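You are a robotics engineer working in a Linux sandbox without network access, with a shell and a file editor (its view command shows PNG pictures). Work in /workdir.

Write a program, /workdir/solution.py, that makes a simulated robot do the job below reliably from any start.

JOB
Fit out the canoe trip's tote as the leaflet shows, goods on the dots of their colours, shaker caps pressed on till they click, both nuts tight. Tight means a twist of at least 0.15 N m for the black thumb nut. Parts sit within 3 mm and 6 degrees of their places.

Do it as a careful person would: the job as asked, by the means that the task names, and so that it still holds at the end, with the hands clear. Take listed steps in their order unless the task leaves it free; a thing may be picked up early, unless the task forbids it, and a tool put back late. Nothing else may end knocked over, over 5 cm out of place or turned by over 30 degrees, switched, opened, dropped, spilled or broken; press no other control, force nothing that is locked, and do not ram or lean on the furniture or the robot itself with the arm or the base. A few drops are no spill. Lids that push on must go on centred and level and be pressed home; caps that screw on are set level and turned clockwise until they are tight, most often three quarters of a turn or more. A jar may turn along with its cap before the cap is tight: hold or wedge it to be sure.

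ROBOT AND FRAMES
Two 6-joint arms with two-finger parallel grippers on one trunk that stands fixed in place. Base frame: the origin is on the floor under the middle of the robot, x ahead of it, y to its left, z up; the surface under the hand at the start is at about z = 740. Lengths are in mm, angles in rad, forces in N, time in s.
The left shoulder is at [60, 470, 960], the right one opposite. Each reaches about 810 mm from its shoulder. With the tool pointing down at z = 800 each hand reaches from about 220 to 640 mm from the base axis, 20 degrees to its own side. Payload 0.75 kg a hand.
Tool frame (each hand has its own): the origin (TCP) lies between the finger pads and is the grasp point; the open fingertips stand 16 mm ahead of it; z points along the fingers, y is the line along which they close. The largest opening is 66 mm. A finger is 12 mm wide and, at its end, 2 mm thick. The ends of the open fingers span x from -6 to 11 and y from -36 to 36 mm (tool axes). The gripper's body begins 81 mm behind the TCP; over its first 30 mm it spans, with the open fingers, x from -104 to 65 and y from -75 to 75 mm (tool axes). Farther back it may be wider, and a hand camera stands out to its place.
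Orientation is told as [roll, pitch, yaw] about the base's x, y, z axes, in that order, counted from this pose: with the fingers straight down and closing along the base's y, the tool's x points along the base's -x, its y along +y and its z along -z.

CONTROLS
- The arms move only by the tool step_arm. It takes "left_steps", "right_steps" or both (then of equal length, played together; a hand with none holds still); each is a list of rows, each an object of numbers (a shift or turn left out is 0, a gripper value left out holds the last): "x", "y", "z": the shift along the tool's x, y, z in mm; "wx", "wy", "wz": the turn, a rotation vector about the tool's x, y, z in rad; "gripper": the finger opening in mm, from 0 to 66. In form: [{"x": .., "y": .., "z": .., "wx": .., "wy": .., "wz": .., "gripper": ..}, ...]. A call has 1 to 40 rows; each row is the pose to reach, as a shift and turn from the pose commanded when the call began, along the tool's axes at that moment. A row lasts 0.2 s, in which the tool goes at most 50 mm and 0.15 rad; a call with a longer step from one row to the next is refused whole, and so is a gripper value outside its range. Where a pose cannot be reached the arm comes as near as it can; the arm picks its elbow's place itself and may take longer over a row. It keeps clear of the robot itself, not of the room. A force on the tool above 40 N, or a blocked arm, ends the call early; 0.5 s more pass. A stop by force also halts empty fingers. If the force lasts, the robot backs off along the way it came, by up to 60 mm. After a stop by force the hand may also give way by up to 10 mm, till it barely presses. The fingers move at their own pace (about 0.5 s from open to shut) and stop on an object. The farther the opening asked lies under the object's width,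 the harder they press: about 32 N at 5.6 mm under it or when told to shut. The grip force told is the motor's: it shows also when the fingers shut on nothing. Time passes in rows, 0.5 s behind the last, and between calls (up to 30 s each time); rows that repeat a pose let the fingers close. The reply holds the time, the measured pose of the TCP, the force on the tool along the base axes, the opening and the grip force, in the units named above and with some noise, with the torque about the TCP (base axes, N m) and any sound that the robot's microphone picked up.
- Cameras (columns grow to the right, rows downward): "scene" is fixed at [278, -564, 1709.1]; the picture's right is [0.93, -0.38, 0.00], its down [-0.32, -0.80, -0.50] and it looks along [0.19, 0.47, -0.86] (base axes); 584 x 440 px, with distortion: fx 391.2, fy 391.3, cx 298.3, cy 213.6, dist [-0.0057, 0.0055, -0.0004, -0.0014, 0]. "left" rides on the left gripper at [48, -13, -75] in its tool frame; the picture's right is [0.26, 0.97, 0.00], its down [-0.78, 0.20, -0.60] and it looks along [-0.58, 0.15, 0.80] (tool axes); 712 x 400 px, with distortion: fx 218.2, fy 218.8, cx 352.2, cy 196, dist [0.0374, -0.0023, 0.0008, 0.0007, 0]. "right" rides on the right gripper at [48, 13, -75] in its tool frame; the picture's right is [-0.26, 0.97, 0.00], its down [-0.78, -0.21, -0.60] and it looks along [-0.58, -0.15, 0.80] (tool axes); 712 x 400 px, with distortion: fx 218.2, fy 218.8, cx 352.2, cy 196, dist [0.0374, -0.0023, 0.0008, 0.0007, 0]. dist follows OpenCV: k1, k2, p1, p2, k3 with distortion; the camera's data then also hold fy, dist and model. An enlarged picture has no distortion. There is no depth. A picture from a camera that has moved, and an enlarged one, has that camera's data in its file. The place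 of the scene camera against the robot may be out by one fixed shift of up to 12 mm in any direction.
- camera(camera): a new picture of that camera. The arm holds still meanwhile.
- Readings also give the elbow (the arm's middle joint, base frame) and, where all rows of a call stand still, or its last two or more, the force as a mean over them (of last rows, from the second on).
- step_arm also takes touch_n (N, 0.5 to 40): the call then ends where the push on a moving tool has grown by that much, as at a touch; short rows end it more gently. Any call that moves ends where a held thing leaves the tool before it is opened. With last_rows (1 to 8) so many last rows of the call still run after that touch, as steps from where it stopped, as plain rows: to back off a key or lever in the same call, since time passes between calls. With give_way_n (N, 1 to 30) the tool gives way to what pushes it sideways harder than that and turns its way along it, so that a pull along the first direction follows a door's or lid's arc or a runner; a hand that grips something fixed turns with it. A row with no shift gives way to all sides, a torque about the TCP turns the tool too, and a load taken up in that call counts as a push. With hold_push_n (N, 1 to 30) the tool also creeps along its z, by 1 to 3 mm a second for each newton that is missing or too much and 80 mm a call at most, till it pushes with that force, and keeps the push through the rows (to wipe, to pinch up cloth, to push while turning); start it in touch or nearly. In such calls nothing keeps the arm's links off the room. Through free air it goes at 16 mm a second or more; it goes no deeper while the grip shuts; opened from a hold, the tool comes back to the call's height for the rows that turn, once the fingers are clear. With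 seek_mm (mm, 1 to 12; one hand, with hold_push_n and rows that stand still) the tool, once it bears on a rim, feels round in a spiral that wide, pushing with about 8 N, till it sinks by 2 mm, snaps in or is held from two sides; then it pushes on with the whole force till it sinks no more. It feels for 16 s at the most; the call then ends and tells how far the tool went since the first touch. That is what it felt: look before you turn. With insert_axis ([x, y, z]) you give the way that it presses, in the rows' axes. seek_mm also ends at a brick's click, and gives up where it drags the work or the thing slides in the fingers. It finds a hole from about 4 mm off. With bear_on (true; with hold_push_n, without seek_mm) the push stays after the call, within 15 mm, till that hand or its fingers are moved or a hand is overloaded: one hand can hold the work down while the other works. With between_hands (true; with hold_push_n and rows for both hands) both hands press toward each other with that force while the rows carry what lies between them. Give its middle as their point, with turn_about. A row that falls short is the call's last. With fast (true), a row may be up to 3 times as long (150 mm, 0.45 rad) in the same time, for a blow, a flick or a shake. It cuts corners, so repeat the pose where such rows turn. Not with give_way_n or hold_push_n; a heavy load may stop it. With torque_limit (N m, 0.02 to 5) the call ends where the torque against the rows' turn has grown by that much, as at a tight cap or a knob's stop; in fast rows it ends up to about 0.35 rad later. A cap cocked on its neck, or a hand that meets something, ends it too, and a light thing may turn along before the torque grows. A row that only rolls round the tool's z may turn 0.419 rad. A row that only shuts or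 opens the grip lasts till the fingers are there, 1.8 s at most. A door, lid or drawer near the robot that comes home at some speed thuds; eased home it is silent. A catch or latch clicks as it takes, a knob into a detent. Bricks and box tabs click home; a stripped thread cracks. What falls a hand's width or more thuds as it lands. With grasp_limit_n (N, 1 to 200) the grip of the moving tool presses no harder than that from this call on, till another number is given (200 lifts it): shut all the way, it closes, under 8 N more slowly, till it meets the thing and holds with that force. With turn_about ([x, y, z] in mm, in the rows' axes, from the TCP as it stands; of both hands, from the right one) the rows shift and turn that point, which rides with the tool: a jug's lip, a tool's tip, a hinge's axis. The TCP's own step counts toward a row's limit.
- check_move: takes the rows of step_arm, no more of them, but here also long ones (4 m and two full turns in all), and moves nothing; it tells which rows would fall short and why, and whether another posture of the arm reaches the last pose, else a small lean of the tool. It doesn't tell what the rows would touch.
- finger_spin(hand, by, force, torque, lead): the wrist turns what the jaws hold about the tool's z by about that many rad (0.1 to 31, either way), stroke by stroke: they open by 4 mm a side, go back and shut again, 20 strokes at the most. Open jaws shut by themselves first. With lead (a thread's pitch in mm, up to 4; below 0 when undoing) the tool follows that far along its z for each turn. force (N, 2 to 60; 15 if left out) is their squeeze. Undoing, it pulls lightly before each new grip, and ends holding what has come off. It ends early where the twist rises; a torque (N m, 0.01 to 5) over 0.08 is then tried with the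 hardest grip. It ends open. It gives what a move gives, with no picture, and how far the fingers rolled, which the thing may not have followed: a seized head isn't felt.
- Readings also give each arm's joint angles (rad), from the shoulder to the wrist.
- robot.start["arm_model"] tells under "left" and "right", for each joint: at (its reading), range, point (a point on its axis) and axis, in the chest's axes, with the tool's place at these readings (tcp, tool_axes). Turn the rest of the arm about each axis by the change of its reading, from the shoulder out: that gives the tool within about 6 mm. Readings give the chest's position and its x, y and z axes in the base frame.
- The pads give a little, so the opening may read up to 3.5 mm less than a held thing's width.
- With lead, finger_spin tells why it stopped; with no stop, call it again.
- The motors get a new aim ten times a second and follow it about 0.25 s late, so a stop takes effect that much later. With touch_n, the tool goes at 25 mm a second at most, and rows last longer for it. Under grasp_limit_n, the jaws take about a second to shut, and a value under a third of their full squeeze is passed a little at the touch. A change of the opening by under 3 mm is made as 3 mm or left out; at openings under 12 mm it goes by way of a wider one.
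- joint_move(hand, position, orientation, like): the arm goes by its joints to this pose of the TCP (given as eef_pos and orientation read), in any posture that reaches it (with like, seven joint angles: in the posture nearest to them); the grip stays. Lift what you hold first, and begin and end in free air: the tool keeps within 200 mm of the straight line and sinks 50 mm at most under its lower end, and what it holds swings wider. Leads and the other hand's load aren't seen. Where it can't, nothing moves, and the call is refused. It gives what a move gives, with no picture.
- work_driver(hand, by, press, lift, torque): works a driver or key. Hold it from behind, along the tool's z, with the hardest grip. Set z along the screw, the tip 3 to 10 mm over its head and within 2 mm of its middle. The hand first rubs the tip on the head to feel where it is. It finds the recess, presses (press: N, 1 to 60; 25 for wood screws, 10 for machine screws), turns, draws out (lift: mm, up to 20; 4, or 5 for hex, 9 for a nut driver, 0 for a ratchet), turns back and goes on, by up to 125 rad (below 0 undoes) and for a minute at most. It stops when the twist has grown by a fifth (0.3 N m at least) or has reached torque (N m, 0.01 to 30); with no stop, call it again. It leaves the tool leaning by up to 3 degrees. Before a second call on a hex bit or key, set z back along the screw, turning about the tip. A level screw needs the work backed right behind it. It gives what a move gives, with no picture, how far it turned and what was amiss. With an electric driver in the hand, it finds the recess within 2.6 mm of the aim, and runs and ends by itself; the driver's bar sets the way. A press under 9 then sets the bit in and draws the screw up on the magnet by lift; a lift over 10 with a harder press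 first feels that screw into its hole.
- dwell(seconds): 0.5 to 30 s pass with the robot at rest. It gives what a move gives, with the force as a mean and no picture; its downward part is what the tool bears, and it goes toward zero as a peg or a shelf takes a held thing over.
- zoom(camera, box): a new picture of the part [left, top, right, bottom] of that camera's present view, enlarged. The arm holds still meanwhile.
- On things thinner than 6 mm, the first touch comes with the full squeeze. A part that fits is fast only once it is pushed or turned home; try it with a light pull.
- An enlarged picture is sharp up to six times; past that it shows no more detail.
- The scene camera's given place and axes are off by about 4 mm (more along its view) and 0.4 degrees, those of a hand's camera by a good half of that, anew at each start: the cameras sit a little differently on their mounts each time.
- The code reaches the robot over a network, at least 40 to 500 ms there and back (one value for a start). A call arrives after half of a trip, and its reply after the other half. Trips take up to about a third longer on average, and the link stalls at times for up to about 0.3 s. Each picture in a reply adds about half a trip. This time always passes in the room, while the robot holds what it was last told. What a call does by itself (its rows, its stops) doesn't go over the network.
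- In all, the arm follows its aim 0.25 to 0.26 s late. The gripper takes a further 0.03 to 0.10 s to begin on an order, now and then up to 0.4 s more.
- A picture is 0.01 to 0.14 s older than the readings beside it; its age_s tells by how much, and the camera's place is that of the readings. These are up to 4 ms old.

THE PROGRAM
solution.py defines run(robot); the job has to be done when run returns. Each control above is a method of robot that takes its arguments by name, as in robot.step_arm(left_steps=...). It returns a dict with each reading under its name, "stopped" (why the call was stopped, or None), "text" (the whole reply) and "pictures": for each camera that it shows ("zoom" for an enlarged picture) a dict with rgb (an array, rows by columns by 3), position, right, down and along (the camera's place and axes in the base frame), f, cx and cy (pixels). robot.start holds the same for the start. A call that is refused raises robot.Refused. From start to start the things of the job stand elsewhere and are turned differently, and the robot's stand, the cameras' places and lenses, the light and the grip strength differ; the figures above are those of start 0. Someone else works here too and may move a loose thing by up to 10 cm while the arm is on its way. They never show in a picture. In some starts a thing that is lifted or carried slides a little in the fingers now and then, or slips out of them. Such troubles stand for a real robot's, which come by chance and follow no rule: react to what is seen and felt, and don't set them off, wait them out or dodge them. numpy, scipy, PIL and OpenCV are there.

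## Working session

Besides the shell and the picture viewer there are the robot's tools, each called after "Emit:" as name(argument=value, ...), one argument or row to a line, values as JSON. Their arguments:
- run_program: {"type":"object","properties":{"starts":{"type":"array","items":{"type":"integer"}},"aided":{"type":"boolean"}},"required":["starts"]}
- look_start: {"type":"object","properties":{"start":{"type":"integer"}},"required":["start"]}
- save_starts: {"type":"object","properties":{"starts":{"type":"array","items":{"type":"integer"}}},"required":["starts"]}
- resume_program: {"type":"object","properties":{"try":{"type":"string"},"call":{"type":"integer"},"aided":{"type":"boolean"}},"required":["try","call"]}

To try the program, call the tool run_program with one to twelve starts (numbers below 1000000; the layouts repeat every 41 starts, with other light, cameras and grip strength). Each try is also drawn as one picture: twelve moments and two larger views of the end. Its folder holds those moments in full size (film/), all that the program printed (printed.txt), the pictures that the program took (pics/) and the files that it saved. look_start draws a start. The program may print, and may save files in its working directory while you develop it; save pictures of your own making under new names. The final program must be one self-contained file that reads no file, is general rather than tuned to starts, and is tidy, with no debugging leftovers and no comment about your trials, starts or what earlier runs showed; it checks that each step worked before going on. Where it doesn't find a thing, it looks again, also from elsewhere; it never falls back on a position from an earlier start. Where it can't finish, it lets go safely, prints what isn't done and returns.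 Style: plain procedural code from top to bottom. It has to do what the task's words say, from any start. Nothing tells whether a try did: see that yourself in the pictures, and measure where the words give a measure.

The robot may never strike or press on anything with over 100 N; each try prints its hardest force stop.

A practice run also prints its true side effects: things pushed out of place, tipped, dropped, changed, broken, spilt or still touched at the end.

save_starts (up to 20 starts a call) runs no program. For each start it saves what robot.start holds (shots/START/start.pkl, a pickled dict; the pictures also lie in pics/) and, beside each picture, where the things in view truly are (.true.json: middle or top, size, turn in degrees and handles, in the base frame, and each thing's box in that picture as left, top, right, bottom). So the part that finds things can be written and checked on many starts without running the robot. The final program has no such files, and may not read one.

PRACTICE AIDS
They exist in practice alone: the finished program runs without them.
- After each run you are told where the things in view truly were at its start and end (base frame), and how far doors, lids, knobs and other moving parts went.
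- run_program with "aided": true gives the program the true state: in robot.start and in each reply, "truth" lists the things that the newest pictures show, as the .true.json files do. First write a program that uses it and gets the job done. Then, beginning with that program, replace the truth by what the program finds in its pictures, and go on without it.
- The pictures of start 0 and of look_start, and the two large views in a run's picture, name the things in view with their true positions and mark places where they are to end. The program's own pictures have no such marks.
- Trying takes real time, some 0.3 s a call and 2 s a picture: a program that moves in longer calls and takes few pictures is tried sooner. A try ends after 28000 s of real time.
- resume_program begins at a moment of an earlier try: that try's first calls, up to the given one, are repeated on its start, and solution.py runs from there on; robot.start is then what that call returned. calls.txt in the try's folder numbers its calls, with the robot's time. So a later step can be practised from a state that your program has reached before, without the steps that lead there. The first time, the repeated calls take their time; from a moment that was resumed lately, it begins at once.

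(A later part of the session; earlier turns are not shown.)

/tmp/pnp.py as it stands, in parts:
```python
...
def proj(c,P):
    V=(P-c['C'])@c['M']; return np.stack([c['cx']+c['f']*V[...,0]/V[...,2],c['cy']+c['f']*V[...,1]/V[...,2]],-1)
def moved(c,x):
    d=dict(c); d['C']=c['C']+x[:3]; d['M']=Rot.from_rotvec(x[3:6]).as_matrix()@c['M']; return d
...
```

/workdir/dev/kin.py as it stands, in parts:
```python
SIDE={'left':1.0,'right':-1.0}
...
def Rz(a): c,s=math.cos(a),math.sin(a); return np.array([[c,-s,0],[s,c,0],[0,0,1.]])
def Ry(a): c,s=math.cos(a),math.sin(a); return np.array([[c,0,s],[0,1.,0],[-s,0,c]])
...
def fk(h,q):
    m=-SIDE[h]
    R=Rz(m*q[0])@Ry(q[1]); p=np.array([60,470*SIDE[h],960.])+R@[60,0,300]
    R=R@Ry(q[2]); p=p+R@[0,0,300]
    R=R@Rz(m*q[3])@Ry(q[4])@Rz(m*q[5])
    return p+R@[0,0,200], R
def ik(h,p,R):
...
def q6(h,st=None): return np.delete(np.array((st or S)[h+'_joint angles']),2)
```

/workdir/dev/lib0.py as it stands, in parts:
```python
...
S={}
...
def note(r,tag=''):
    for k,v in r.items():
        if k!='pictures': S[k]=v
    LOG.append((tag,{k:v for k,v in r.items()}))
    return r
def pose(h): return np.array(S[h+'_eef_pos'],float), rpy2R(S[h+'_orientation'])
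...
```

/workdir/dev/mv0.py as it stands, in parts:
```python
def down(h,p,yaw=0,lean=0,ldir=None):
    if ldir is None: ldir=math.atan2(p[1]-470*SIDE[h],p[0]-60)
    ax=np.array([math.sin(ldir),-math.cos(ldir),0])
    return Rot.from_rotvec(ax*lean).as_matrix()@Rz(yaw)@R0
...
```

```bash
cd /workdir/dev; cat > /tmp/an.py <<'EOF'
exec(open('/workdir/dev/pnp.py').read().split("if __name__")[0])
D,Rt,t0=pickle.load(open(sys.argv[1],'rb'))
np.set_printoptions(suppress=True,linewidth=170,precision=3)
for h in SIDE:
    E=[d for d in D if d['h']==h]
    # camera in tool
    c0=np.mean([d['R'].T@(d['c']['C']-d['p']) for d in E],0); M0=Rot.from_matrix([d['R'].T@d['c']['M'] for d in E]).mean().as_matrix()
    print(h,'cam in tool',c0,M0.T.ravel(), np.std([d['R'].T@(d['c']['C']-d['p']) for d in E],0))
    for d in E:
        t=moved(d['c'],d['x']); R=t['M']@M0.T; p=t['C']-R@c0
        dq=ik(h,p,R); q=ik(h,d['p'],d['R'])
        if dq is None or q is None: continue
        print(np.round(p-d['p'],1),np.round(np.degrees(Rot.from_matrix(R@d['R'].T).as_rotvec()),2),'tool',np.round(np.degrees(Rot.from_matrix(d['R'].T@R).as_rotvec()),2),'dq',np.round(np.degrees(dq-q),2),'dir',np.sign(d['q']-d['qb']).astype(int),np.round(d['q'],1))
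EOF
python3 /tmp/an.py /tmp/D8.pkl
```

```text
left cam in tool [ 47.576 -12.407 -74.526] [ 0.255  0.967  0.001 -0.776  0.205 -0.597 -0.578  0.152  0.802] [0.431 0.442 0.178]
[-1.7  2.3  4.3] [-5.17  4.81  2.43] tool [-6.18 -2.72 -3.19] dq [-2.82 -0.05 -0.51  7.11  1.56 -0.9 ] dir [-1  1  1  0 -1 -1] [ 0.6  0.5  1.2  0.   1.4 -2.8]
[4.8 5.1 7.7] [-5.3   4.56  3.38] tool [-3.17 -2.98 -6.44] dq [-3.73 -0.16 -0.36  8.55  2.09 -2.82] dir [ 1 -1  1  1 -1  1] [ 0.6 -0.1  2.   0.3  0.7 -2.4]
[-0.8  6.9  2.7] [-3.56  6.16  2.14] tool [-3.56 -4.28 -4.93] dq [-3.22 -0.78  0.12  7.76  1.2  -1.57] dir [ 1  1 -1 -1  1  1] [ 1.   0.1  1.5 -0.1  1.1 -2.4]
[0.1 9.2 7.7] [-4.32  5.11  1.78] tool [ 5.7   1.7  -3.55] dq [-2.95 -1.69  2.37  7.02  0.09 -1.3 ] dir [-1  1 -1  1  1  1] [0.8 0.6 1.  0.2 1.3 0.3]
[0.  6.1 3.9] [-5.37  4.66  0.97] tool [ 2.9  -6.43 -1.32] dq [-3.38 -0.34  0.07  7.22  0.98 -1.29] dir [-1 -1 -1 -1  1 -1] [ 0.7  0.5  0.9 -0.   1.7 -1.2]
[2.1 6.  6.4] [-5.52  4.68  2.34] tool [ 2.35 -5.84 -4.27] dq [-3.7  -0.35  0.12  7.81  1.25 -2.13] dir [ 0 -1  1  1 -1  0] [ 0.7  0.2  1.4  0.1  1.2 -1.2]
[-3.   7.8 -3.3] [-4.38  5.36  2.23] tool [ 5.05 -4.81 -2.07] dq [-3.36 -1.01  0.81  6.92  0.15 -1.11] dir [ 1  1 -1 -1  1  1] [ 0.9  0.3  1.3 -0.3  1.6 -0.9]
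[-4.   6.7  3. ] [-4.63  4.86  1.4 ] tool [ 4.5   4.97 -1.41] dq [-3.24 -1.09  1.08  6.7   0.68 -1.25] dir [-1  1 -1  1  1  1] [ 0.7  0.3  1.1 -0.1  1.7  0.7]
[-1.5 10.3 11.2] [-4.44  5.    0.23] tool [-3.4   4.89 -3.03] dq [-2.69 -2.86  4.57  7.37 -0.61 -1.61] dir [ 1  1 -1  1 -1  1] [0.8 0.8 0.6 0.3 1.3 2.2]
[ 2.5  6.1 12.8] [-5.31  4.55  2.04] tool [-3.42  4.65 -4.45] dq [-2.89 -0.47  0.14  7.21  1.89 -0.97] dir [-1 -1  1  1 -1  0] [0.6 0.4 1.3 0.4 1.1 2.2]
[0.3 7.8 6.8] [-4.01  5.06  3.48] tool [ 0.18  4.47 -5.81] dq [-2.75 -1.26  1.3   7.22  0.88 -1.33] dir [ 1 -1  1 -1 -1 -1] [0.8 0.3 1.6 0.2 0.9 1.5]
[-0.3  3.4  4.4] [-4.83  5.19  3.11] tool [-4.66 -3.73 -4.92] dq [-3.23 -0.21 -0.37  7.6   1.52 -1.62] dir [-1 -1  1 -1  1 -1] [ 0.7  0.2  1.6  0.   1.1 -2.6]
[0.8 5.6 4.7] [-6.01  3.34  2.59] tool [-3.75  2.95 -5.58] dq [-2.77  0.05 -0.49  7.28  1.77 -1.02] dir [-1  1 -1  1 -1  1] [0.4 0.3 1.4 0.2 0.9 2.3]
[ 1.8 10.7 11.4] [-5.17  4.38  1.47] tool [ 5.34  1.6  -4.12] dq [-3.09 -1.48  2.15  7.5   0.56 -1.79] dir [ 1  1 -1  1  1 -1] [0.7 0.5 1.1 0.5 1.1 0.4]
[-1.2  1.7  5.8] [-5.01  4.87  2.88] tool [-6.24 -2.45 -3.49] dq [-2.82 -0.18 -0.36  7.09  1.49 -1.  ] dir [ 0  1  1 -1  1 -1] [ 0.7  0.5  1.3  0.1  1.3 -2.9]
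[-1.   6.6  4.3] [-4.38  5.33  2.39] tool [ 5.02 -4.64 -2.57] dq [-3.14 -1.03  1.01  6.93  0.5  -1.15] dir [ 1  1 -1 -1  1  1] [ 0.8  0.5  1.1 -0.   1.5 -0.8]
[-0.7  2.8  6.6] [-4.85  5.13  1.5 ] tool [-5.9  -3.86 -1.6 ] dq [-2.87  0.15 -0.89  7.02  1.82 -0.72] dir [-1  1 -1  1  1 -1] [ 0.7  0.6  0.9  0.1  1.6 -2.7]
[ 4.6 71.4  8.7] [-5.75  4.26  1.05] tool [-0.38 -6.85 -2.3 ] dq [-10.12  -6.32  10.17   8.24  -0.03  -9.14] dir [-1 -1 -1  1 -1  1] [ 0.5  0.6  0.9  0.2  1.5 -1.7]
[0.9 8.7 5. ] [-4.65  4.62 -0.49] tool [ 2.89 -5.9   0.02] dq [-3.2  -2.03  3.32  7.18 -0.63 -0.81] dir [ 1  1 -1 -1  1  1] [ 0.7  0.9  0.3  0.   1.9 -1.2]
[-0.7  4.2  5.7] [-4.68  5.38  1.41] tool [-4.19 -5.61 -1.96] dq [-2.99 -0.21 -0.31  7.18  1.43 -0.89] dir [ 1 -1  1  1 -1 -1] [ 0.8  0.6  0.9  0.   1.6 -2.3]
[-0.9  6.3  3.9] [-4.79  5.1   2.2 ] tool [ 4.58 -5.1  -2.61] dq [-3.3  -0.85  0.76  7.06  0.6  -1.4 ] dir [ 1 -1  1 -1 -1  1] [ 0.8  0.5  1.2 -0.   1.5 -0.9]
[-3.6  5.9 -1.9] [-3.79  5.77  3.09] tool [-2.26 -6.65 -2.81] dq [-2.96 -0.67  0.28  6.96  0.62 -0.98] dir [ 1 -1  1 -1 -1 -1] [ 1.   0.4  1.3 -0.3  1.4 -2. ]
[-1.   8.3  0.8] [-4.32  5.23  3.31] tool [ 5.42 -3.1  -4.24] dq [-3.41 -0.99  0.83  7.14  0.36 -1.52] dir [-1 -1  1  1 -1  1] [ 0.9  0.3  1.4 -0.2  1.2 -0.6]
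[-0.4  6.5  3.2] [-4.77  5.02  2.79] tool [ 4.83 -4.48 -3.52] dq [-3.24 -0.78  0.71  7.13  0.57 -1.43] dir [-1  1 -1  1  1 -1] [ 0.8  0.5  1.2 -0.   1.3 -0.8]
right cam in tool [ 47.708  12.885 -74.709] [-0.258  0.966 -0.001 -0.775 -0.208 -0.597 -0.577 -0.154  0.802] [0.589 0.651 0.201]
[-2.5  9.8  0.2] [-1.89 -3.29  3.15] tool [-1.    1.82 -4.47] dq [ 2.4   0.56  0.03 -5.48 -1.07  2.15] dir [ 1  1  1 -1 -1 -1] [ 0.8 -0.   2.  -0.2  0.6 -2.7]
[-1.   7.3 -2.8] [-1.61 -3.77  0.  ] tool [-2.87  2.8  -0.85] dq [ 1.98  1.12 -1.18 -4.4  -0.55  0.66] dir [ 1  1 -1  1  1  1] [ 1.   0.7  0.5 -0.1  1.7 -2.6]
[-0.   5.  -4.1] [-2.67 -3.69  0.68] tool [ 3.02 -3.3  -1.13] dq [ 2.15  0.05  0.64 -4.6  -1.55  0.88] dir [-1 -1  1  1 -1  1] [0.7 0.5 0.9 0.1 1.6 0.6]
[-2.9  4.7 -5.9] [-2.57 -3.33  1.99] tool [-0.23  2.99 -3.56] dq [ 2.07  0.03  0.71 -4.37 -2.09  0.8 ] dir [-1 -1  1  1 -1 -1] [ 0.6  0.3  1.6  0.4  0.9 -1.9]
[-5.7 11.4  1. ] [-1.66 -3.42  3.3 ] tool [ 1.37  0.83 -4.77] dq [ 2.28  0.54 -0.18 -6.15 -0.85  2.61] dir [ 1 -1  1 -1 -1  1] [ 0.9  0.1  2.  -0.3  0.4 -1.4]
[-1.   7.7  0.7] [-1.72 -4.06  1.66] tool [ 2.71  2.87 -2.58] dq [ 2.08  0.37  0.21 -4.65 -1.24  1.05] dir [ 1  1 -1  1  1  1] [ 0.9  0.4  1.2 -0.2  1.2 -1.1]
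[ 0.3  5.2 -2.2] [-2.45 -3.81  0.78] tool [ 3.3   3.02 -1.04] dq [ 2.25 -0.06  0.76 -4.51 -1.65  1.02] dir [-1  1 -1  1  1  1] [ 0.8  0.4  1.  -0.   1.6 -1. ]
[-1.6  7.5 -1.4] [-1.5  -3.92  1.99] tool [-1.91  2.61 -3.34] dq [ 2.02  0.52  0.02 -4.61 -1.27  1.03] dir [ 1 -1  1 -1 -1 -1] [ 1.   0.3  1.4 -0.1  1.  -2.5]
[-1.2  6.4 -2.3] [-1.82 -4.26  1.77] tool [ 4.16  0.3  -2.68] dq [ 2.18  0.21  0.47 -4.87 -1.68  1.3 ] dir [-1  1 -1  1  1  1] [ 0.9  0.5  1.2 -0.   1.2 -0.4]
[-0.2  5.2 -5.8] [-2.62 -3.58  0.42] tool [ 0.65 -4.28 -1.05] dq [ 2.11  0.31  0.11 -4.57 -1.27  0.82] dir [-1  1 -1  1  1  1] [0.8 0.6 0.9 0.2 1.6 1.3]
[-1.4  6.4 -2.9] [-2.05 -3.88  1.32] tool [-0.15  3.59 -2.84] dq [ 2.05  0.14  0.57 -4.57 -1.75  0.82] dir [ 1 -1  1 -1 -1 -1] [ 0.8  0.5  1.1  0.   1.2 -1.9]
[-0.1  4.4 -2.2] [-2.7  -3.43  1.51] tool [-2.89  3.08 -1.86] dq [ 2.08 -0.1   0.76 -4.39 -1.55  1.05] dir [-1  1  1 -1  1 -1] [ 0.7  0.5  1.2 -0.   1.4 -2.6]
[-2.5  5.7 -6. ] [-2.34 -4.05  1.06] tool [ 3.07 -2.48 -2.73] dq [ 2.24  0.08  0.69 -4.95 -1.97  1.13] dir [ 1  0 -1  1 -1  1] [0.8 0.5 1.1 0.2 1.2 0.5]
[ 0.3  6.7 -0.2] [-2.31 -3.96  1.8 ] tool [ 3.83  1.14 -2.88] dq [ 2.51  0.45 -0.19 -4.99 -0.95  1.54] dir [ 1 -1  1 -1 -1 -1] [ 0.8  0.1  1.6 -0.   1.2 -0.5]
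[-4.6  8.5 -4.1] [-1.82 -4.34  0.94] tool [-2.64 -2.39 -3.21] dq [ 2.27  0.87 -0.51 -5.33 -0.94  1.27] dir [ 1  1 -1  1 -1  1] [1.  0.6 0.9 0.  1.1 2.2]
[-1.3  7.2 -1.6] [-1.62 -4.24  1.67] tool [ 3.52  1.99 -2.66] dq [ 2.25  0.45  0.15 -4.81 -1.33  1.23] dir [-1 -1  1 -1  1 -1] [ 1.   0.4  1.3 -0.1  1.2 -0.8]
[-1.5  6.5 -3.5] [-2.32 -3.73 -0.36] tool [3.12 3.11 0.13] dq [ 2.28 -0.99  2.53 -4.65 -2.63  0.88] dir [-1  1 -1  1  1 -1] [ 0.8  0.7  0.5  0.1  1.9 -1. ]
[-3.2  7.2 -6.9] [-3.23 -3.38  0.31] tool [-1.88 -3.6  -2.33] dq [ 2.3  -0.06  0.54 -5.07 -1.62  0.87] dir [-1 -1  1  1 -1  1] [0.6 0.6 0.8 0.4 1.3 2. ]
[-0.7  5.9 -2.6] [-2.02 -3.71  1.99] tool [-1.66  2.52 -3.56] dq [ 2.19  0.31  0.35 -4.65 -1.63  1.11] dir [ 1 -1  1 -1 -1 -1] [ 0.8  0.1  1.7  0.1  1.  -2.5]
[-0.2  9.   1.8] [-1.64 -3.87  2.69] tool [ 3.67  0.87 -3.26] dq [ 2.38  0.53 -0.11 -4.83 -0.83  1.56] dir [ 1  1  1 -1  1  1] [ 1.   0.1  1.7 -0.3  1.  -0.6]
[-0.6  9.2  0.7] [-1.09 -4.07  2.27] tool [ 0.2   3.99 -2.64] dq [ 2.12  0.73 -0.19 -4.51 -0.99  1.13] dir [ 1  1 -1 -1  1 -1] [ 1.1  0.3  1.5 -0.3  1.2 -1.8]
[-3.9  6.8 -4.5] [-2.04 -4.15  1.5 ] tool [ 2.55 -2.02 -3.61] dq [ 2.21  0.23  0.5  -5.21 -1.89  1.39] dir [-1  1 -1  1 -1  1] [0.9 0.4 1.3 0.2 0.9 0.4]
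[-4.4  7.1 -4.8] [-1.81 -4.24  0.98] tool [ 2.34 -2.64 -3.12] dq [ 2.1   0.25  0.51 -5.09 -1.82  1.2 ] dir [ 1  1 -1 -1  1  1] [0.9 0.7 0.9 0.1 1.1 0.6]
[-1.4  6.9 -2.5] [-1.86 -3.79  1.91] tool [-2.    1.92 -3.72] dq [ 2.26  0.48  0.1  -4.82 -1.5   1.27] dir [-1 -1  1 -1 -1 -1] [ 0.9  0.   1.7  0.1  0.9 -2.7]
```

```bash
cd /workdir/dev; cat > /tmp/an2.py <<'EOF'
exec(open('/workdir/dev/pnp.py').read().split("if __name__")[0])
D,Rt,t0=pickle.load(open(sys.argv[1],'rb'))
np.set_printoptions(suppress=True,linewidth=170,precision=2)
def grav(h,q):
    def U(q):
        m=-SIDE[h]; R=Rz(m*q[0])@Ry(q[1]); p1=R@[60,0,300]; R=R@Ry(q[2]); p2=p1+R@[0,0,300]; R=R@Rz(m*q[3])@Ry(q[4])@Rz(m*q[5])
        return 9.81e-3*(0.8*0.7*p1[2]+0.7*(p1[2]+p2[2])/2+0.9*(p2+R@[0,0,80])[2])
    return np.array([-(U(q+1e-4*e)-U(q-1e-4*e))/2e-4 for e in np.eye(6)])
for h in SIDE:
    E=[d for d in D if d['h']==h and np.linalg.norm(d['x'][:3])<40]
    for d in E: d['g']=grav(h,d['q']); d['s']=np.sign(d['q']-d['qb'])
    for name,use in (('off',[0]),('off+mount',[0,1]),('+grav',[0,1,2]),('+back',[0,1,3]),('+grav+back',[0,1,2,3]),('+gain',[0,1,2,3,4]),('all+tote',[0,1,2,3,4,5])):
        w=np.array([1. if i//6 in use else 0 for i in range(36)])
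        def f(z,raw=False):
            z=z*w; out=[]
            for d in E:
                p0,Ra=fk(h,d['q']); p1,R1=fk(h,d['q']+np.radians(z[:6]+z[12:18]*d['g']+z[18:24]*d['s']+z[24:30]*(d['q']-E[0]['q'])))
                c=d['c']; cl=Ra.T@(c['C']-p0); Ml=Ra.T@c['M']
                C=p1+R1@(cl+z[6:9]); M=R1@Rot.from_rotvec(np.radians(z[9:12])).as_matrix()@Ml
                t=moved(c,d['x']); Q=Rot.from_rotvec(np.radians(z[33:36])).as_matrix()
                tC=t0+z[30:33]+Q@(t['C']-t0); tM=Q@t['M']
                out.append(np.r_[C-tC,np.degrees(Rot.from_matrix(M@tM.T).as_rotvec())*3])
            return np.array(out) if raw else np.r_[np.ravel(out),z*0.02]
        z=least_squares(f,np.zeros(36)).x; r=f(z,True).std(0)
        print(h,name,'rms mm',r[:3],'deg',r[3:]/3)
        if name in('off+mount','+grav+back','all+tote'): print(z.reshape(6,6)[use])
EOF
python3 /tmp/an2.py /tmp/D8.pkl
```

```text
left off rms mm [2.42 1.88 0.84] deg [0.23 0.35 0.25]
left off+mount rms mm [1.48 0.8  0.73] deg [0.19 0.23 0.2 ]
[[ -3.03  -0.84   0.57   6.96   1.08 -54.57]
 [-26.79 -33.19   1.1   -0.33  -0.1  -53.53]]
left +grav rms mm [1.5  0.79 0.67] deg [0.21 0.15 0.18]
left +back rms mm [1.42 0.9  0.73] deg [0.19 0.22 0.19]
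left +grav+back rms mm [1.44 0.87 0.67] deg [0.2  0.15 0.18]
[[ -3.05  -1.16   0.75   6.95   0.96 -60.3 ]
 [-31.58 -35.03   1.56  -0.28  -0.13 -59.22]
 [  0.     0.04  -0.06  -0.79   1.3    0.  ]
 [  0.02  -0.01   0.    -0.01   0.     0.06]]
left +gain rms mm [1.21 0.87 0.75] deg [0.21 0.14 0.2 ]
left all+tote rms mm [0.39 0.26 0.2 ] deg [0.06 0.08 0.04]
[[-2.24  0.15 -0.19  6.19  1.16 -3.12]
 [ 0.59 -0.78 -1.9  -0.05 -0.26 -3.44]
 [-0.    0.   -0.06  0.33 -0.56 -0.  ]
 [ 0.01  0.    0.02  0.    0.    0.02]
 [-0.27 -0.3  -0.19  0.24 -0.13 -0.02]
 [ 1.45 -2.03 -2.03  0.71 -0.07  0.55]]
right off rms mm [1.02 0.65 0.83] deg [0.19 0.22 0.2 ]
right off+mount rms mm [0.8  0.6  0.84] deg [0.17 0.18 0.2 ]
[[  2.08   0.35  -0.07  -4.73  -1.15  40.  ]
 [ -2.45 -32.47   1.22  -0.02  -0.1  -39.03]]
right +grav rms mm [0.79 0.58 0.77] deg [0.2  0.16 0.19]
right +back rms mm [0.77 0.61 0.76] deg [0.18 0.16 0.2 ]
right +grav+back rms mm [0.78 0.58 0.67] deg [0.19 0.14 0.19]
[[  2.09   0.51  -1.68  -4.73  -1.1   39.41]
 [ -2.2  -31.96   1.07  -0.03  -0.08 -38.43]
 [  0.    -0.02   0.42   0.49  -0.36   0.  ]
 [ -0.02   0.04  -0.02   0.01   0.01  -0.08]]
right +gain rms mm [0.7  0.62 0.67] deg [0.19 0.14 0.18]
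right all+tote rms mm [0.44 0.35 0.43] deg [0.09 0.07 0.06]
[[ 1.58  1.32 -1.77 -4.09 -0.95  6.85]
 [ 1.44 -5.03  0.34  0.1  -0.15 -6.59]
 [-0.   -0.13  0.39  0.49 -0.86 -0.  ]
 [-0.    0.   -0.01 -0.01 -0.01 -0.01]
 [-0.21  0.51 -0.08  0.39 -0.17 -0.04]
 [ 0.13 -0.1  -0.35  0.31  0.46  0.26]]
```

```bash
cd /workdir/dev; cat > t3.py <<'EOF'
CMD={}
REC=[]
def send(robot,h,Q,tag,g=None,**kw):
    p0,Ra=CMD[h]; P=[fk(h,q) for q in Q]
    rows=[dict(zip(['x','y','z','wx','wy','wz'],[float(v) for v in np.r_[Ra.T@(a-p0),Rot.from_matrix(Ra.T@b).as_rotvec()]])) for a,b in P]
    r=robot.step_arm(**{h+'_steps':rows},**kw); CMD[h]=P[-1]
    for k,v in r.items(): S[k]=v
    REC.append((tag,h,Q[-1],q6(h),ik(h,*pose(h)),S[h+'_contact_force'],S[h+'_wrist_torque'],S['time_s'],pose(h)))
def run(robot):
    note(robot.start)
    for h,o in (('left','right'),('right','left')):
        CMD[h]=pose(h)
    for h in ('right','left'):
      s=SIDE[h]
      for p,yaw,lean in (([470,60*s,1000],-1.0*s,0.3),([380,350*s,950],0,0)):
        R=down(h,p,yaw,lean); qa=ik(h,*CMD[h]); qb=ik(h,p,R)
        send(robot,h,[qa+(qb-qa)*i/20 for i in range(1,21)],'go')
        r=robot.dwell(seconds=2); S.update(r); REC.append(('dwell',h,qb,q6(h),ik(h,*pose(h)),S[h+'_contact_force'],S[h+'_wrist_torque'],S['time_s'],pose(h)))
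        sg=np.array([1,1,-1,1,1,1])
        for a in [0.04,0.03,0.02,0.015,0.01,0.005,0,-0.005,-0.01,-0.02,-0.04,-0.03,-0.02,-0.01,0,0.005,0.01,0.012,0.014,0.016]:
            send(robot,h,[qb+a*sg],'step')
        send(robot,h,[qb+a*sg for a in(.03,-.025,.02,-.017,.014,-.011,.008,-.005,0)],'dither')
        send(robot,h,[qb+a*sg for a in(.03,.03,-.025,-.025,.02,.02,-.017,-.017,.014,.014,-.011,-.011,.008,.008,-.005,-.005,0)],'dither2')
    pickle.dump(REC,open('rec.pkl','wb'))
EOF
cat lib0.py kin.py mv0.py t3.py > ../solution.py
```

```text
(no output)
```

Emit:
run_program(
  starts=[0,3],
)

```text
start 0: the program ran to its end; ended at 124 s after 96 calls; force stops 0; side effects: none; picture: runs/006_start0/film.png
truly, at the start (base frame, mm): plywood tote middle [449.0, -35.0, 828.0], turned -88.0 degrees; long divider middle [470.0, 220.0, 778.0], turned 0.0 degrees; short divider middle [470.0, 260.0, 778.0], turned 0.0 degrees; short divider middle [470.0, 300.0, 778.0], turned 0.0 degrees; short divider middle [470.0, 340.0, 778.0], turned 0.0 degrees; salt shaker middle [632.0, -78.0, 782.0], turned 179.0 degrees; pepper shaker middle [556.0, -261.0, 782.0], turned -3.0 degrees; cinnamon shaker middle [535.0, -472.0, 782.0], turned 107.0 degrees; chili shaker middle [440.0, -276.0, 782.0], turned 156.0 degrees; oil flask middle [320.0, -463.0, 797.0], turned 138.0 degrees; syrup flask middle [579.0, -185.0, 797.0], turned 107.0 degrees; soap flask middle [438.0, -375.0, 797.0], turned -18.0 degrees; match tin middle [593.0, -372.0, 787.0], turned -175.0 degrees; carrying bar middle [336.0, -17.0, 748.0], turned -92.0 degrees; shaker cap middle [347.0, -233.0, 747.0], turned 5.0 degrees; shaker cap middle [329.0, -352.0, 747.0], turned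 -74.0 degrees
truly, at the end (base frame, mm): plywood tote middle [449.0, -35.0, 828.0], turned -88.0 degrees; long divider middle [470.0, 220.0, 778.0], turned 0.0 degrees; short divider middle [470.0, 260.0, 778.0], turned 0.0 degrees; short divider middle [470.0, 300.0, 778.0], turned 0.0 degrees; short divider middle [470.0, 340.0, 778.0], turned 0.0 degrees; salt shaker middle [632.0, -78.0, 782.0], turned 179.0 degrees; pepper shaker middle [556.0, -261.0, 782.0], turned -3.0 degrees; cinnamon shaker middle [535.0, -472.0, 782.0], turned 107.0 degrees; chili shaker middle [440.0, -276.0, 782.0], turned 156.0 degrees; oil flask middle [320.0, -463.0, 797.0], turned 138.0 degrees; syrup flask middle [579.0, -185.0, 797.0], turned 107.0 degrees; soap flask middle [438.0, -375.0, 797.0], turned -18.0 degrees; match tin middle [593.0, -372.0, 787.0], turned -175.0 degrees; carrying bar middle [336.0, -17.0, 748.0], turned -92.0 degrees; shaker cap middle [347.0, -233.0, 747.0], turned 5.0 degrees; shaker cap middle [329.0, -352.0, 747.0], turned -74.0 degrees

start 3: the program ran to its end; ended at 136 s after 96 calls; force stops 0; side effects: none; picture: runs/006_start3/film.png
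truly, at the start (base frame, mm): plywood tote middle [558.0, 4.0, 828.0], turned 127.0 degrees; long divider middle [520.0, 220.0, 778.0], turned 0.0 degrees; short divider middle [520.0, 260.0, 778.0], turned 0.0 degrees; short divider middle [520.0, 300.0, 778.0], turned 0.0 degrees; short divider middle [520.0, 340.0, 778.0], turned 0.0 degrees; salt shaker middle [463.0, -284.0, 782.0], turned 36.0 degrees; pepper shaker middle [343.0, -392.0, 782.0], turned 90.0 degrees; cinnamon shaker middle [733.0, -302.0, 782.0], turned -19.0 degrees; chili shaker middle [515.0, -391.0, 782.0], turned -60.0 degrees; oil flask middle [585.0, -243.0, 797.0], turned -46.0 degrees; syrup flask middle [702.0, -227.0, 797.0], turned -82.0 degrees; soap flask middle [642.0, -502.0, 797.0], turned -71.0 degrees; match tin middle [614.0, -363.0, 787.0], turned -71.0 degrees; carrying bar middle [360.0, 8.0, 748.0], turned -96.0 degrees; shaker cap middle [360.0, -213.0, 747.0], turned -82.0 degrees; shaker cap middle [361.0, -297.0, 747.0], turned 146.0 degrees
truly, at the end (base frame, mm): plywood tote middle [558.0, 4.0, 828.0], turned 127.0 degrees; long divider middle [520.0, 220.0, 778.0], turned 0.0 degrees; short divider middle [520.0, 260.0, 778.0], turned 0.0 degrees; short divider middle [520.0, 300.0, 778.0], turned 0.0 degrees; short divider middle [520.0, 340.0, 778.0], turned 0.0 degrees; salt shaker middle [463.0, -284.0, 782.0], turned 36.0 degrees; pepper shaker middle [343.0, -392.0, 782.0], turned 90.0 degrees; cinnamon shaker middle [733.0, -302.0, 782.0], turned -19.0 degrees; chili shaker middle [515.0, -391.0, 782.0], turned -60.0 degrees; oil flask middle [585.0, -243.0, 797.0], turned -46.0 degrees; syrup flask middle [702.0, -227.0, 797.0], turned -82.0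 degrees; soap flask middle [642.0, -502.0, 797.0], turned -71.0 degrees; match tin middle [614.0, -363.0, 787.0], turned -71.0 degrees; carrying bar middle [360.0, 8.0, 748.0], turned -96.0 degrees; shaker cap middle [360.0, -213.0, 747.0], turned -82.0 degrees; shaker cap middle [361.0, -297.0, 747.0], turned 146.0 degrees
```

```bash
cd /workdir/dev; cat > /tmp/an3.py <<'EOF'
exec(open('/workdir/dev/lib0.py').read()); exec(open('/workdir/dev/kin.py').read())
np.set_printoptions(suppress=True,linewidth=170,precision=1)
R=pickle.load(open('../runs/006_start0/rec.pkl','rb'))
sg=np.array([1,1,-1,1,1,1])
for i,(tag,h,qc,qm,qi,F,T,t,P) in enumerate(R[:24]):
    if tag=='go': qb=qc
    print(tag,h,round((qc-qb)[0]*1e3),'meas',np.round((qm-qb)*sg*1e3).astype(int),'ik-q',np.round((qi-qm)*1e3).astype(int),F,T,t)
for s in (0,3):
  R=pickle.load(open(f'../runs/006_start{s}/rec.pkl','rb'))
  for k in range(4):
    B=R[24*k:24*k+24]; qb=B[0][2]
    e=np.array([(b[3]-b[2])*sg*1e3 for b in B])
    print(s,B[0][1],np.round(qb,1),'half',(e[10:13].mean(0)-e[18:22].mean(0))/2,'mid',(e[10:13].mean(0)+e[18:22].mean(0))/2*sg,'dith',e[22]*sg,e[23]*sg)
EOF
python3 /tmp/an3.py
```

```text
go right 0 meas [-1  2  1 -2 10  4] ik-q [ 0 -1  2  1 -1  1] [-4.8, -4.5, -2.2] [-0.09, 0.04, -0.02] 4.6
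dwell right 0 meas [-1  4  3  0  9  2] ik-q [ 0 -2  2  0  0  1] [-4.7, -4.5, -0.6] [-0.06, 0.01, -0.09] 7.2
step right 40 meas [44 42 41 31 44 37] ik-q [ 1 -2  2  1  0  1] [-4.6, -5.4, -1.3] [-0.05, -0.09, 0.07] 8.1
step right 30 meas [39 44 45 24 47 39] ik-q [-2 -2  2  2 -1 -1] [-2.6, -2.4, -1.7] [0.0, 0.05, -0.01] 8.9
step right 20 meas [27 42 43 17 38 28] ik-q [-1  0  0  1  2  1] [-2.0, -1.6, -1.9] [0.07, 0.04, -0.03] 9.8
step right 15 meas [21 44 41 17 31 23] ik-q [ 0 -4  4  0 -1  1] [4.1, 5.0, 1.3] [-0.04, 0.09, -0.05] 10.7
step right 10 meas [14 42 34  9 26 16] ik-q [ 0 -2  4  2 -4 -1] [4.0, 5.5, 1.3] [-0.01, 0.02, -0.03] 11.5
step right 5 meas [ 9 37 26  5 16 11] ik-q [ 1 -3  4  1 -2  0] [6.0, 7.0, 1.3] [-0.05, 0.04, -0.04] 12.4
step right 0 meas [ 6 36 24 -2 21  7] ik-q [ 0 -4  6  1 -4  1] [1.1, 2.2, -0.4] [0.02, 0.01, -0.06] 13.4
step right -5 meas [ 0 27 12 -2  2  2] ik-q [ 0 -1  3 -1  0  2] [6.5, 6.1, 1.3] [-0.02, 0.07, -0.06] 14.3
step right -10 meas [ -3  27  10 -12   7  -1] ik-q [ 0 -3  1  1  1 -1] [4.6, 4.1, 0.7] [-0.06, 0.07, -0.01] 15.1
step right -20 meas [-17  16   5 -21  -2 -15] ik-q [ 0 -3  4  0 -2  0] [7.2, 6.0, 2.3] [0.0, 0.06, -0.05] 16.1
step right -40 meas [-35  -5 -15 -42 -23 -35] ik-q [ 0 -1  1  0  0  1] [6.0, 5.8, 1.4] [0.0, 0.07, -0.03] 16.9
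step right -30 meas [-33  -6 -27 -37 -26 -31] ik-q [-1 -4  4  1 -3  0] [1.4, 1.5, -1.6] [-0.01, -0.05, 0.03] 17.8
step right -20 meas [-22  -6 -15 -24 -12 -22] ik-q [-1 -4  4  0 -2  0] [-2.1, -2.3, -1.4] [-0.01, -0.05, 0.05] 18.6
step right -10 meas [-12  -5  -2 -14   0 -15] ik-q [ 0 -1  1  1  1  0] [-5.8, -5.3, -1.8] [-0.02, -0.05, 0.04] 19.5
step right 0 meas [ 0  1 -1 -7  2 -3] ik-q [ 0 -4  3  0 -3  0] [-4.0, -4.5, -1.9] [-0.03, -0.03, 0.06] 20.4
step right 5 meas [ 2 11 15  0 19 -1] ik-q [ 0 -1  0 -1  1  2] [-5.0, -5.5, -2.5] [-0.03, -0.07, 0.01] 21.3
step right 10 meas [ 9 16 19  5 21  7] ik-q [ 0 -2  1  1  0  1] [-4.8, -4.9, -1.0] [-0.01, -0.05, 0.06] 22.1
step right 12 meas [11 16 19  5 21  7] ik-q [-1 -1  1  0  0  1] [-2.9, -3.7, -1.0] [-0.03, 0.01, 0.09] 23.0
step right 14 meas [11 16 20 10 21  9] ik-q [ 0 -3  5  0 -1  1] [-2.2, -3.1, -1.0] [-0.06, 0.0, 0.02] 23.8
step right 16 meas [14 22 20 10 21 11] ik-q [ 0 -4  3  1 -2  2] [-5.4, -5.3, -1.7] [0.05, -0.07, 0.03] 24.7
dither right 0 meas [ 2 27 15 -5 12  0] ik-q [ 0 -3  6  0 -3  2] [0.1, -0.4, -1.5] [0.08, -0.02, 0.05] 27.1
dither2 right 0 meas [-1 18  3 -5  5 -3] ik-q [-1 -3  4  2 -3  0] [0.9, 1.0, -1.1] [0.04, -0.03, -0.02] 31.4
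0 right [ 0.8  0.6  0.9  0.   1.3 -0.2] half [ 3.4 15.8  8.4  1.9  4.7  5.4] mid [  1.2  20.6 -14.7  -3.6  12.5   0.5] dith [  1.6  27.4 -14.8  -5.   11.8  -0.4] [-1.4 18.4 -2.8 -5.   4.8 -3.4]
0 right [0.4 0.  1.9 0.  1.2 0.4] half [ 4.2 10.9  9.5  2.7  4.3  4.3] mid [ 1.7  5.9  0.6  7.7 -1.1 -1. ] dith [ 1.2  8.8  0.8  9.  -1.2 -5.8] [-0.8  7.8  2.8  7.  -1.2 -5.8]
0 left [ 0.8  0.6  0.9  0.   1.3 -0.2] half [ 4.8 14.8  7.4  3.2  3.1  3.3] mid [-3.1 12.6 -6.7  7.2  3.7 -4.1] dith [-0.4 13.4  8.2  7.   1.8 -0.4] [-3.4  8.4 -4.8  5.   2.8 -5.4]
0 left [0.4 0.  1.9 0.  1.2 0.4] half [ 6.8  9.9 10.8  3.5  2.5  8.4] mid [ -4.5   2.2   7.9  18.5  -6.7 -13.1] dith [-0.8  3.8  4.8 14.  -7.2 -9.8] [ -2.8   5.8   6.8  17.   -5.2 -12.8]
3 right [ 0.8  0.6  0.9  0.   1.3 -0.2] half [ 4.3 11.5  0.5  5.5 -1.3  1.5] mid [  2.6  19.6 -13.5  -6.5  10.5   2.4] dith [  3.6  23.4 -12.8  -7.    6.8   1.6] [ 1.6 13.4 -4.8 -5.   6.8 -0.4]
3 right [0.4 0.  1.9 0.  1.2 0.4] half [6.3 7.8 6.  3.4 0.6 6. ] mid [ 1.3  5.1 -1.2  4.9 -1.1 -5.1] dith [ 1.2  3.8 -0.2  3.  -1.2 -2.8] [ 4.2  1.8  0.8  0.  -3.2  2.2]
3 left [ 0.8  0.6  0.9  0.   1.3 -0.2] half [ 4.2 13.5  6.1  3.7  2.2  1.6] mid [-1.9  9.2 -4.6  5.   4.3  0.7] dith [-0.4 15.4  4.2  3.  -2.2 -1.4] [-0.4  1.4  2.2  3.   4.8 -1.4]
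3 left [0.4 0.  1.9 0.  1.2 0.4] half [ 3.4 11.  10.5  2.8  3.1  3.2] mid [ -4.9   0.5   7.6  18.2  -6.6 -10.3] dith [ -4.8   0.8  11.8  14.  -10.2 -12.8] [ -5.8   0.8   9.8  14.   -5.2 -12.8]
```

```bash
cd /workdir/dev; cat > geo.py <<'EOF'
exec(open('/workdir/dev/pnp.py').read().split("if __name__")[0])
def load(f):
    D,Rt,t0=pickle.load(open(f,'rb')); out=[]
    for d in D:
        if np.linalg.norm(d['x'][:3])>40: continue
        c=moved(d['c'],d['x']); k=c['f']/218.2; c['cx']-=0.22*k; c['cy']+=0.35*k
        c['C']=Rt.T@(c['C']-t0); c['M']=Rt.T@c['M']; out.append(c)
    return out
def rect(c,o,u,v,nu,nv,res):
    a,b=np.meshgrid((np.arange(nu)+.5)*res,(np.arange(nv)+.5)*res)
    P=np.array(o,float)+a[...,None]*np.array(u)+b[...,None]*np.array(v); uv=proj(c,P).astype(np.float32)
    im=cv2.remap(c['img'].astype(np.float32),uv[...,0],uv[...,1],cv2.INTER_CUBIC,borderValue=(np.nan,)*3)
    return im
def grid(im,o2,res,step=5):
    im=np.ascontiguousarray(np.nan_to_num(im).clip(0,255).astype(np.uint8)); H,W=im.shape[:2]
    (x0,sx),(y0,sy)=o2
    for k in range(-400,400,step):
        x=int((k-x0)*sx/res); y=int((k-y0)*sy/res)
        if 0<=x<W: cv2.line(im,(x,0),(x,8),(0,255,255)); cv2.line(im,(x,H-8),(x,H),(0,255,255)); k%(2*step) or cv2.putText(im,str(k),(x-10,20),0,.35,(0,255,255))
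        if 0<=y<H: cv2.line(im,(0,y),(8,y),(0,255,255)); cv2.line(im,(W-8,y),(W,y),(0,255,255)); k%(2*step) or cv2.putText(im,str(k),(10,y+4),0,.35,(0,255,255))
    return im
EOF
cat > /tmp/g1.py <<'EOF'
exec(open('/workdir/dev/geo.py').read())
import warnings; warnings.simplefilter('ignore')
Cs=load('/tmp/D8.pkl')
def sweep(x0,x1,y0,y1,zs):
    o=[]
    for z in zs:
        A=np.array([rect(c,[x0,y0,z],[1,0,0],[0,1,0],int((x1-x0)*3),int((y1-y0)*3),1/3) for c in Cs]); m=np.nanmedian(A,0)
        o.append(np.mean(cv2.Sobel(m.mean(2),-1,0,1)**2+cv2.Sobel(m.mean(2),-1,1,0)**2))
    print(dict(zip(zs,np.round(o))))
sweep(-80,80,55,80,list(np.arange(40,52,1.)))
sweep(125,165,-25,25,list(np.arange(136,172,2.)))
def med(o,u,v,w,h,res,sel=lambda c:True): return np.nanmedian([rect(c,o,u,v,int(w/res),int(h/res),res) for c in Cs if sel(c)],0)
import sys
z=float(sys.argv[1])
a=grid(med([40,-80,z],[1,0,0],[0,1,0],125,160,.16),((40,1),(-80,1)),.16)
b=grid(med([-165,-80,z],[1,0,0],[0,1,0],125,160,.16),((-165,1),(-80,1)),.16)
cv2.imwrite('/workdir/pics/a.png',np.hstack([b,a])[...,::-1])
EOF
python3 /tmp/g1.py 45
```

```text
{np.float64(40.0): np.float32(1051.0), np.float64(41.0): np.float32(1159.0), np.float64(42.0): np.float32(1292.0), np.float64(43.0): np.float32(1372.0), np.float64(44.0): np.float32(1227.0), np.float64(45.0): np.float32(1009.0), np.float64(46.0): np.float32(830.0), np.float64(47.0): np.float32(696.0), np.float64(48.0): np.float32(586.0), np.float64(49.0): np.float32(501.0), np.float64(50.0): np.float32(439.0), np.float64(51.0): np.float32(403.0)}
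{np.float64(136.0): np.float32(403.0), np.float64(138.0): np.float32(453.0), np.float64(140.0): np.float32(503.0), np.float64(142.0): np.float32(490.0), np.float64(144.0): np.float32(457.0), np.float64(146.0): np.float32(444.0), np.float64(148.0): np.float32(433.0), np.float64(150.0): np.float32(431.0), np.float64(152.0): np.float32(446.0), np.float64(154.0): np.float32(472.0), np.float64(156.0): np.float32(457.0), np.float64(158.0): np.float32(454.0), np.float64(160.0): np.float32(446.0), np.float64(162.0): np.float32(420.0), np.float64(164.0): np.float32(394.0), np.float64(166.0): np.float32(445.0), np.float64(168.0): np.float32(455.0), np.float64(170.0): np.float32(354.0)}
```

```bash
cd /workdir/dev; sed -i '/^sweep/d' /tmp/g1.py; python3 /tmp/g1.py 42.8
```

```text
(no output)
```

View /workdir/pics/a.png

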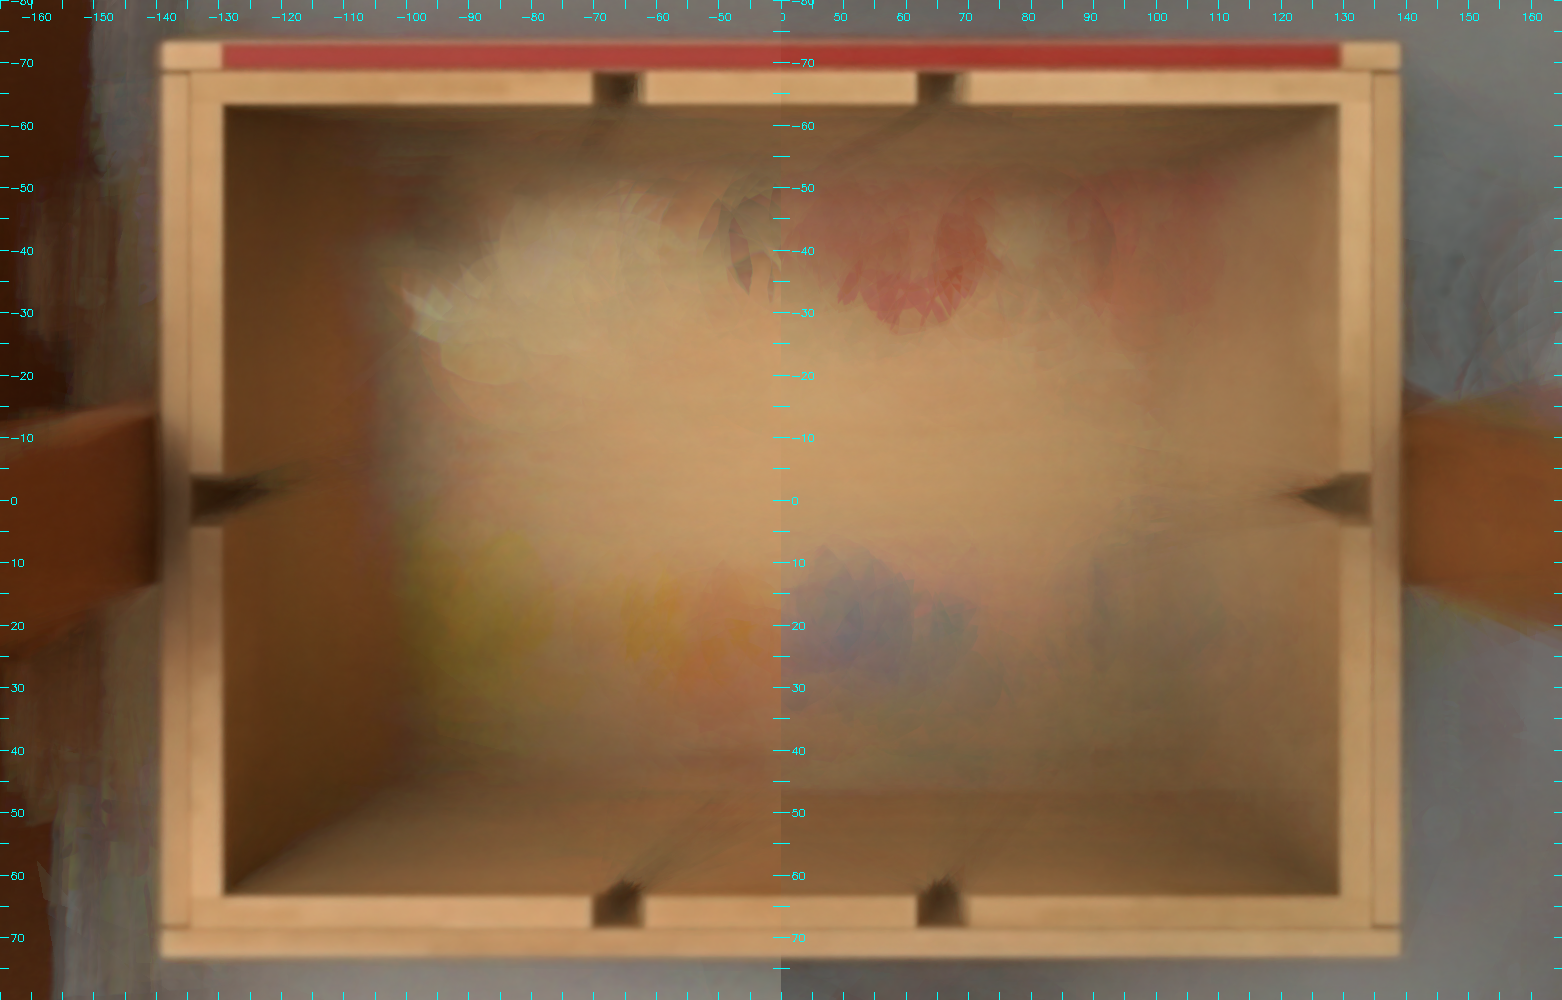

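```bash
cd /workdir/dev; cat > /tmp/g2.py <<'EOF'
exec(open('/workdir/dev/geo.py').read())
import warnings; warnings.simplefilter('ignore')
Cs=load('/tmp/D8.pkl')
def med(o,u,v,w,h,res,sel=lambda c:True): return np.nanmedian([rect(c,o,u,v,int(w/res),int(h/res),res) for c in Cs if sel(c)],0)
r=.2
a=grid(med([129.5,-22,60],[0,1,0],[0,0,-1],44,75,.1,lambda c:c['C'][0]<30),((-22,1),(60,-1)),.1)
a2=grid(med([-22,63.5,60],[1,0,0],[0,0,-1],44,75,.1,lambda c:c['C'][1]<-10),((-22,1),(60,-1)),.1)
b=grid(med([139.5,-22,180],[0,1,0],[0,0,-1],44,75,.1,lambda c:c['C'][0]<60),((-22,1),(180,-1)),.1)
b2=grid(med([146.5,-22,180],[0,1,0],[0,0,-1],44,75,.1,lambda c:c['C'][0]<60),((-22,1),(180,-1)),.1)
cv2.imwrite('/workdir/pics/a.png',np.hstack([a,a2,b,b2])[...,::-1])
EOF
python3 /tmp/g2.py
```

```text
(no output)
```

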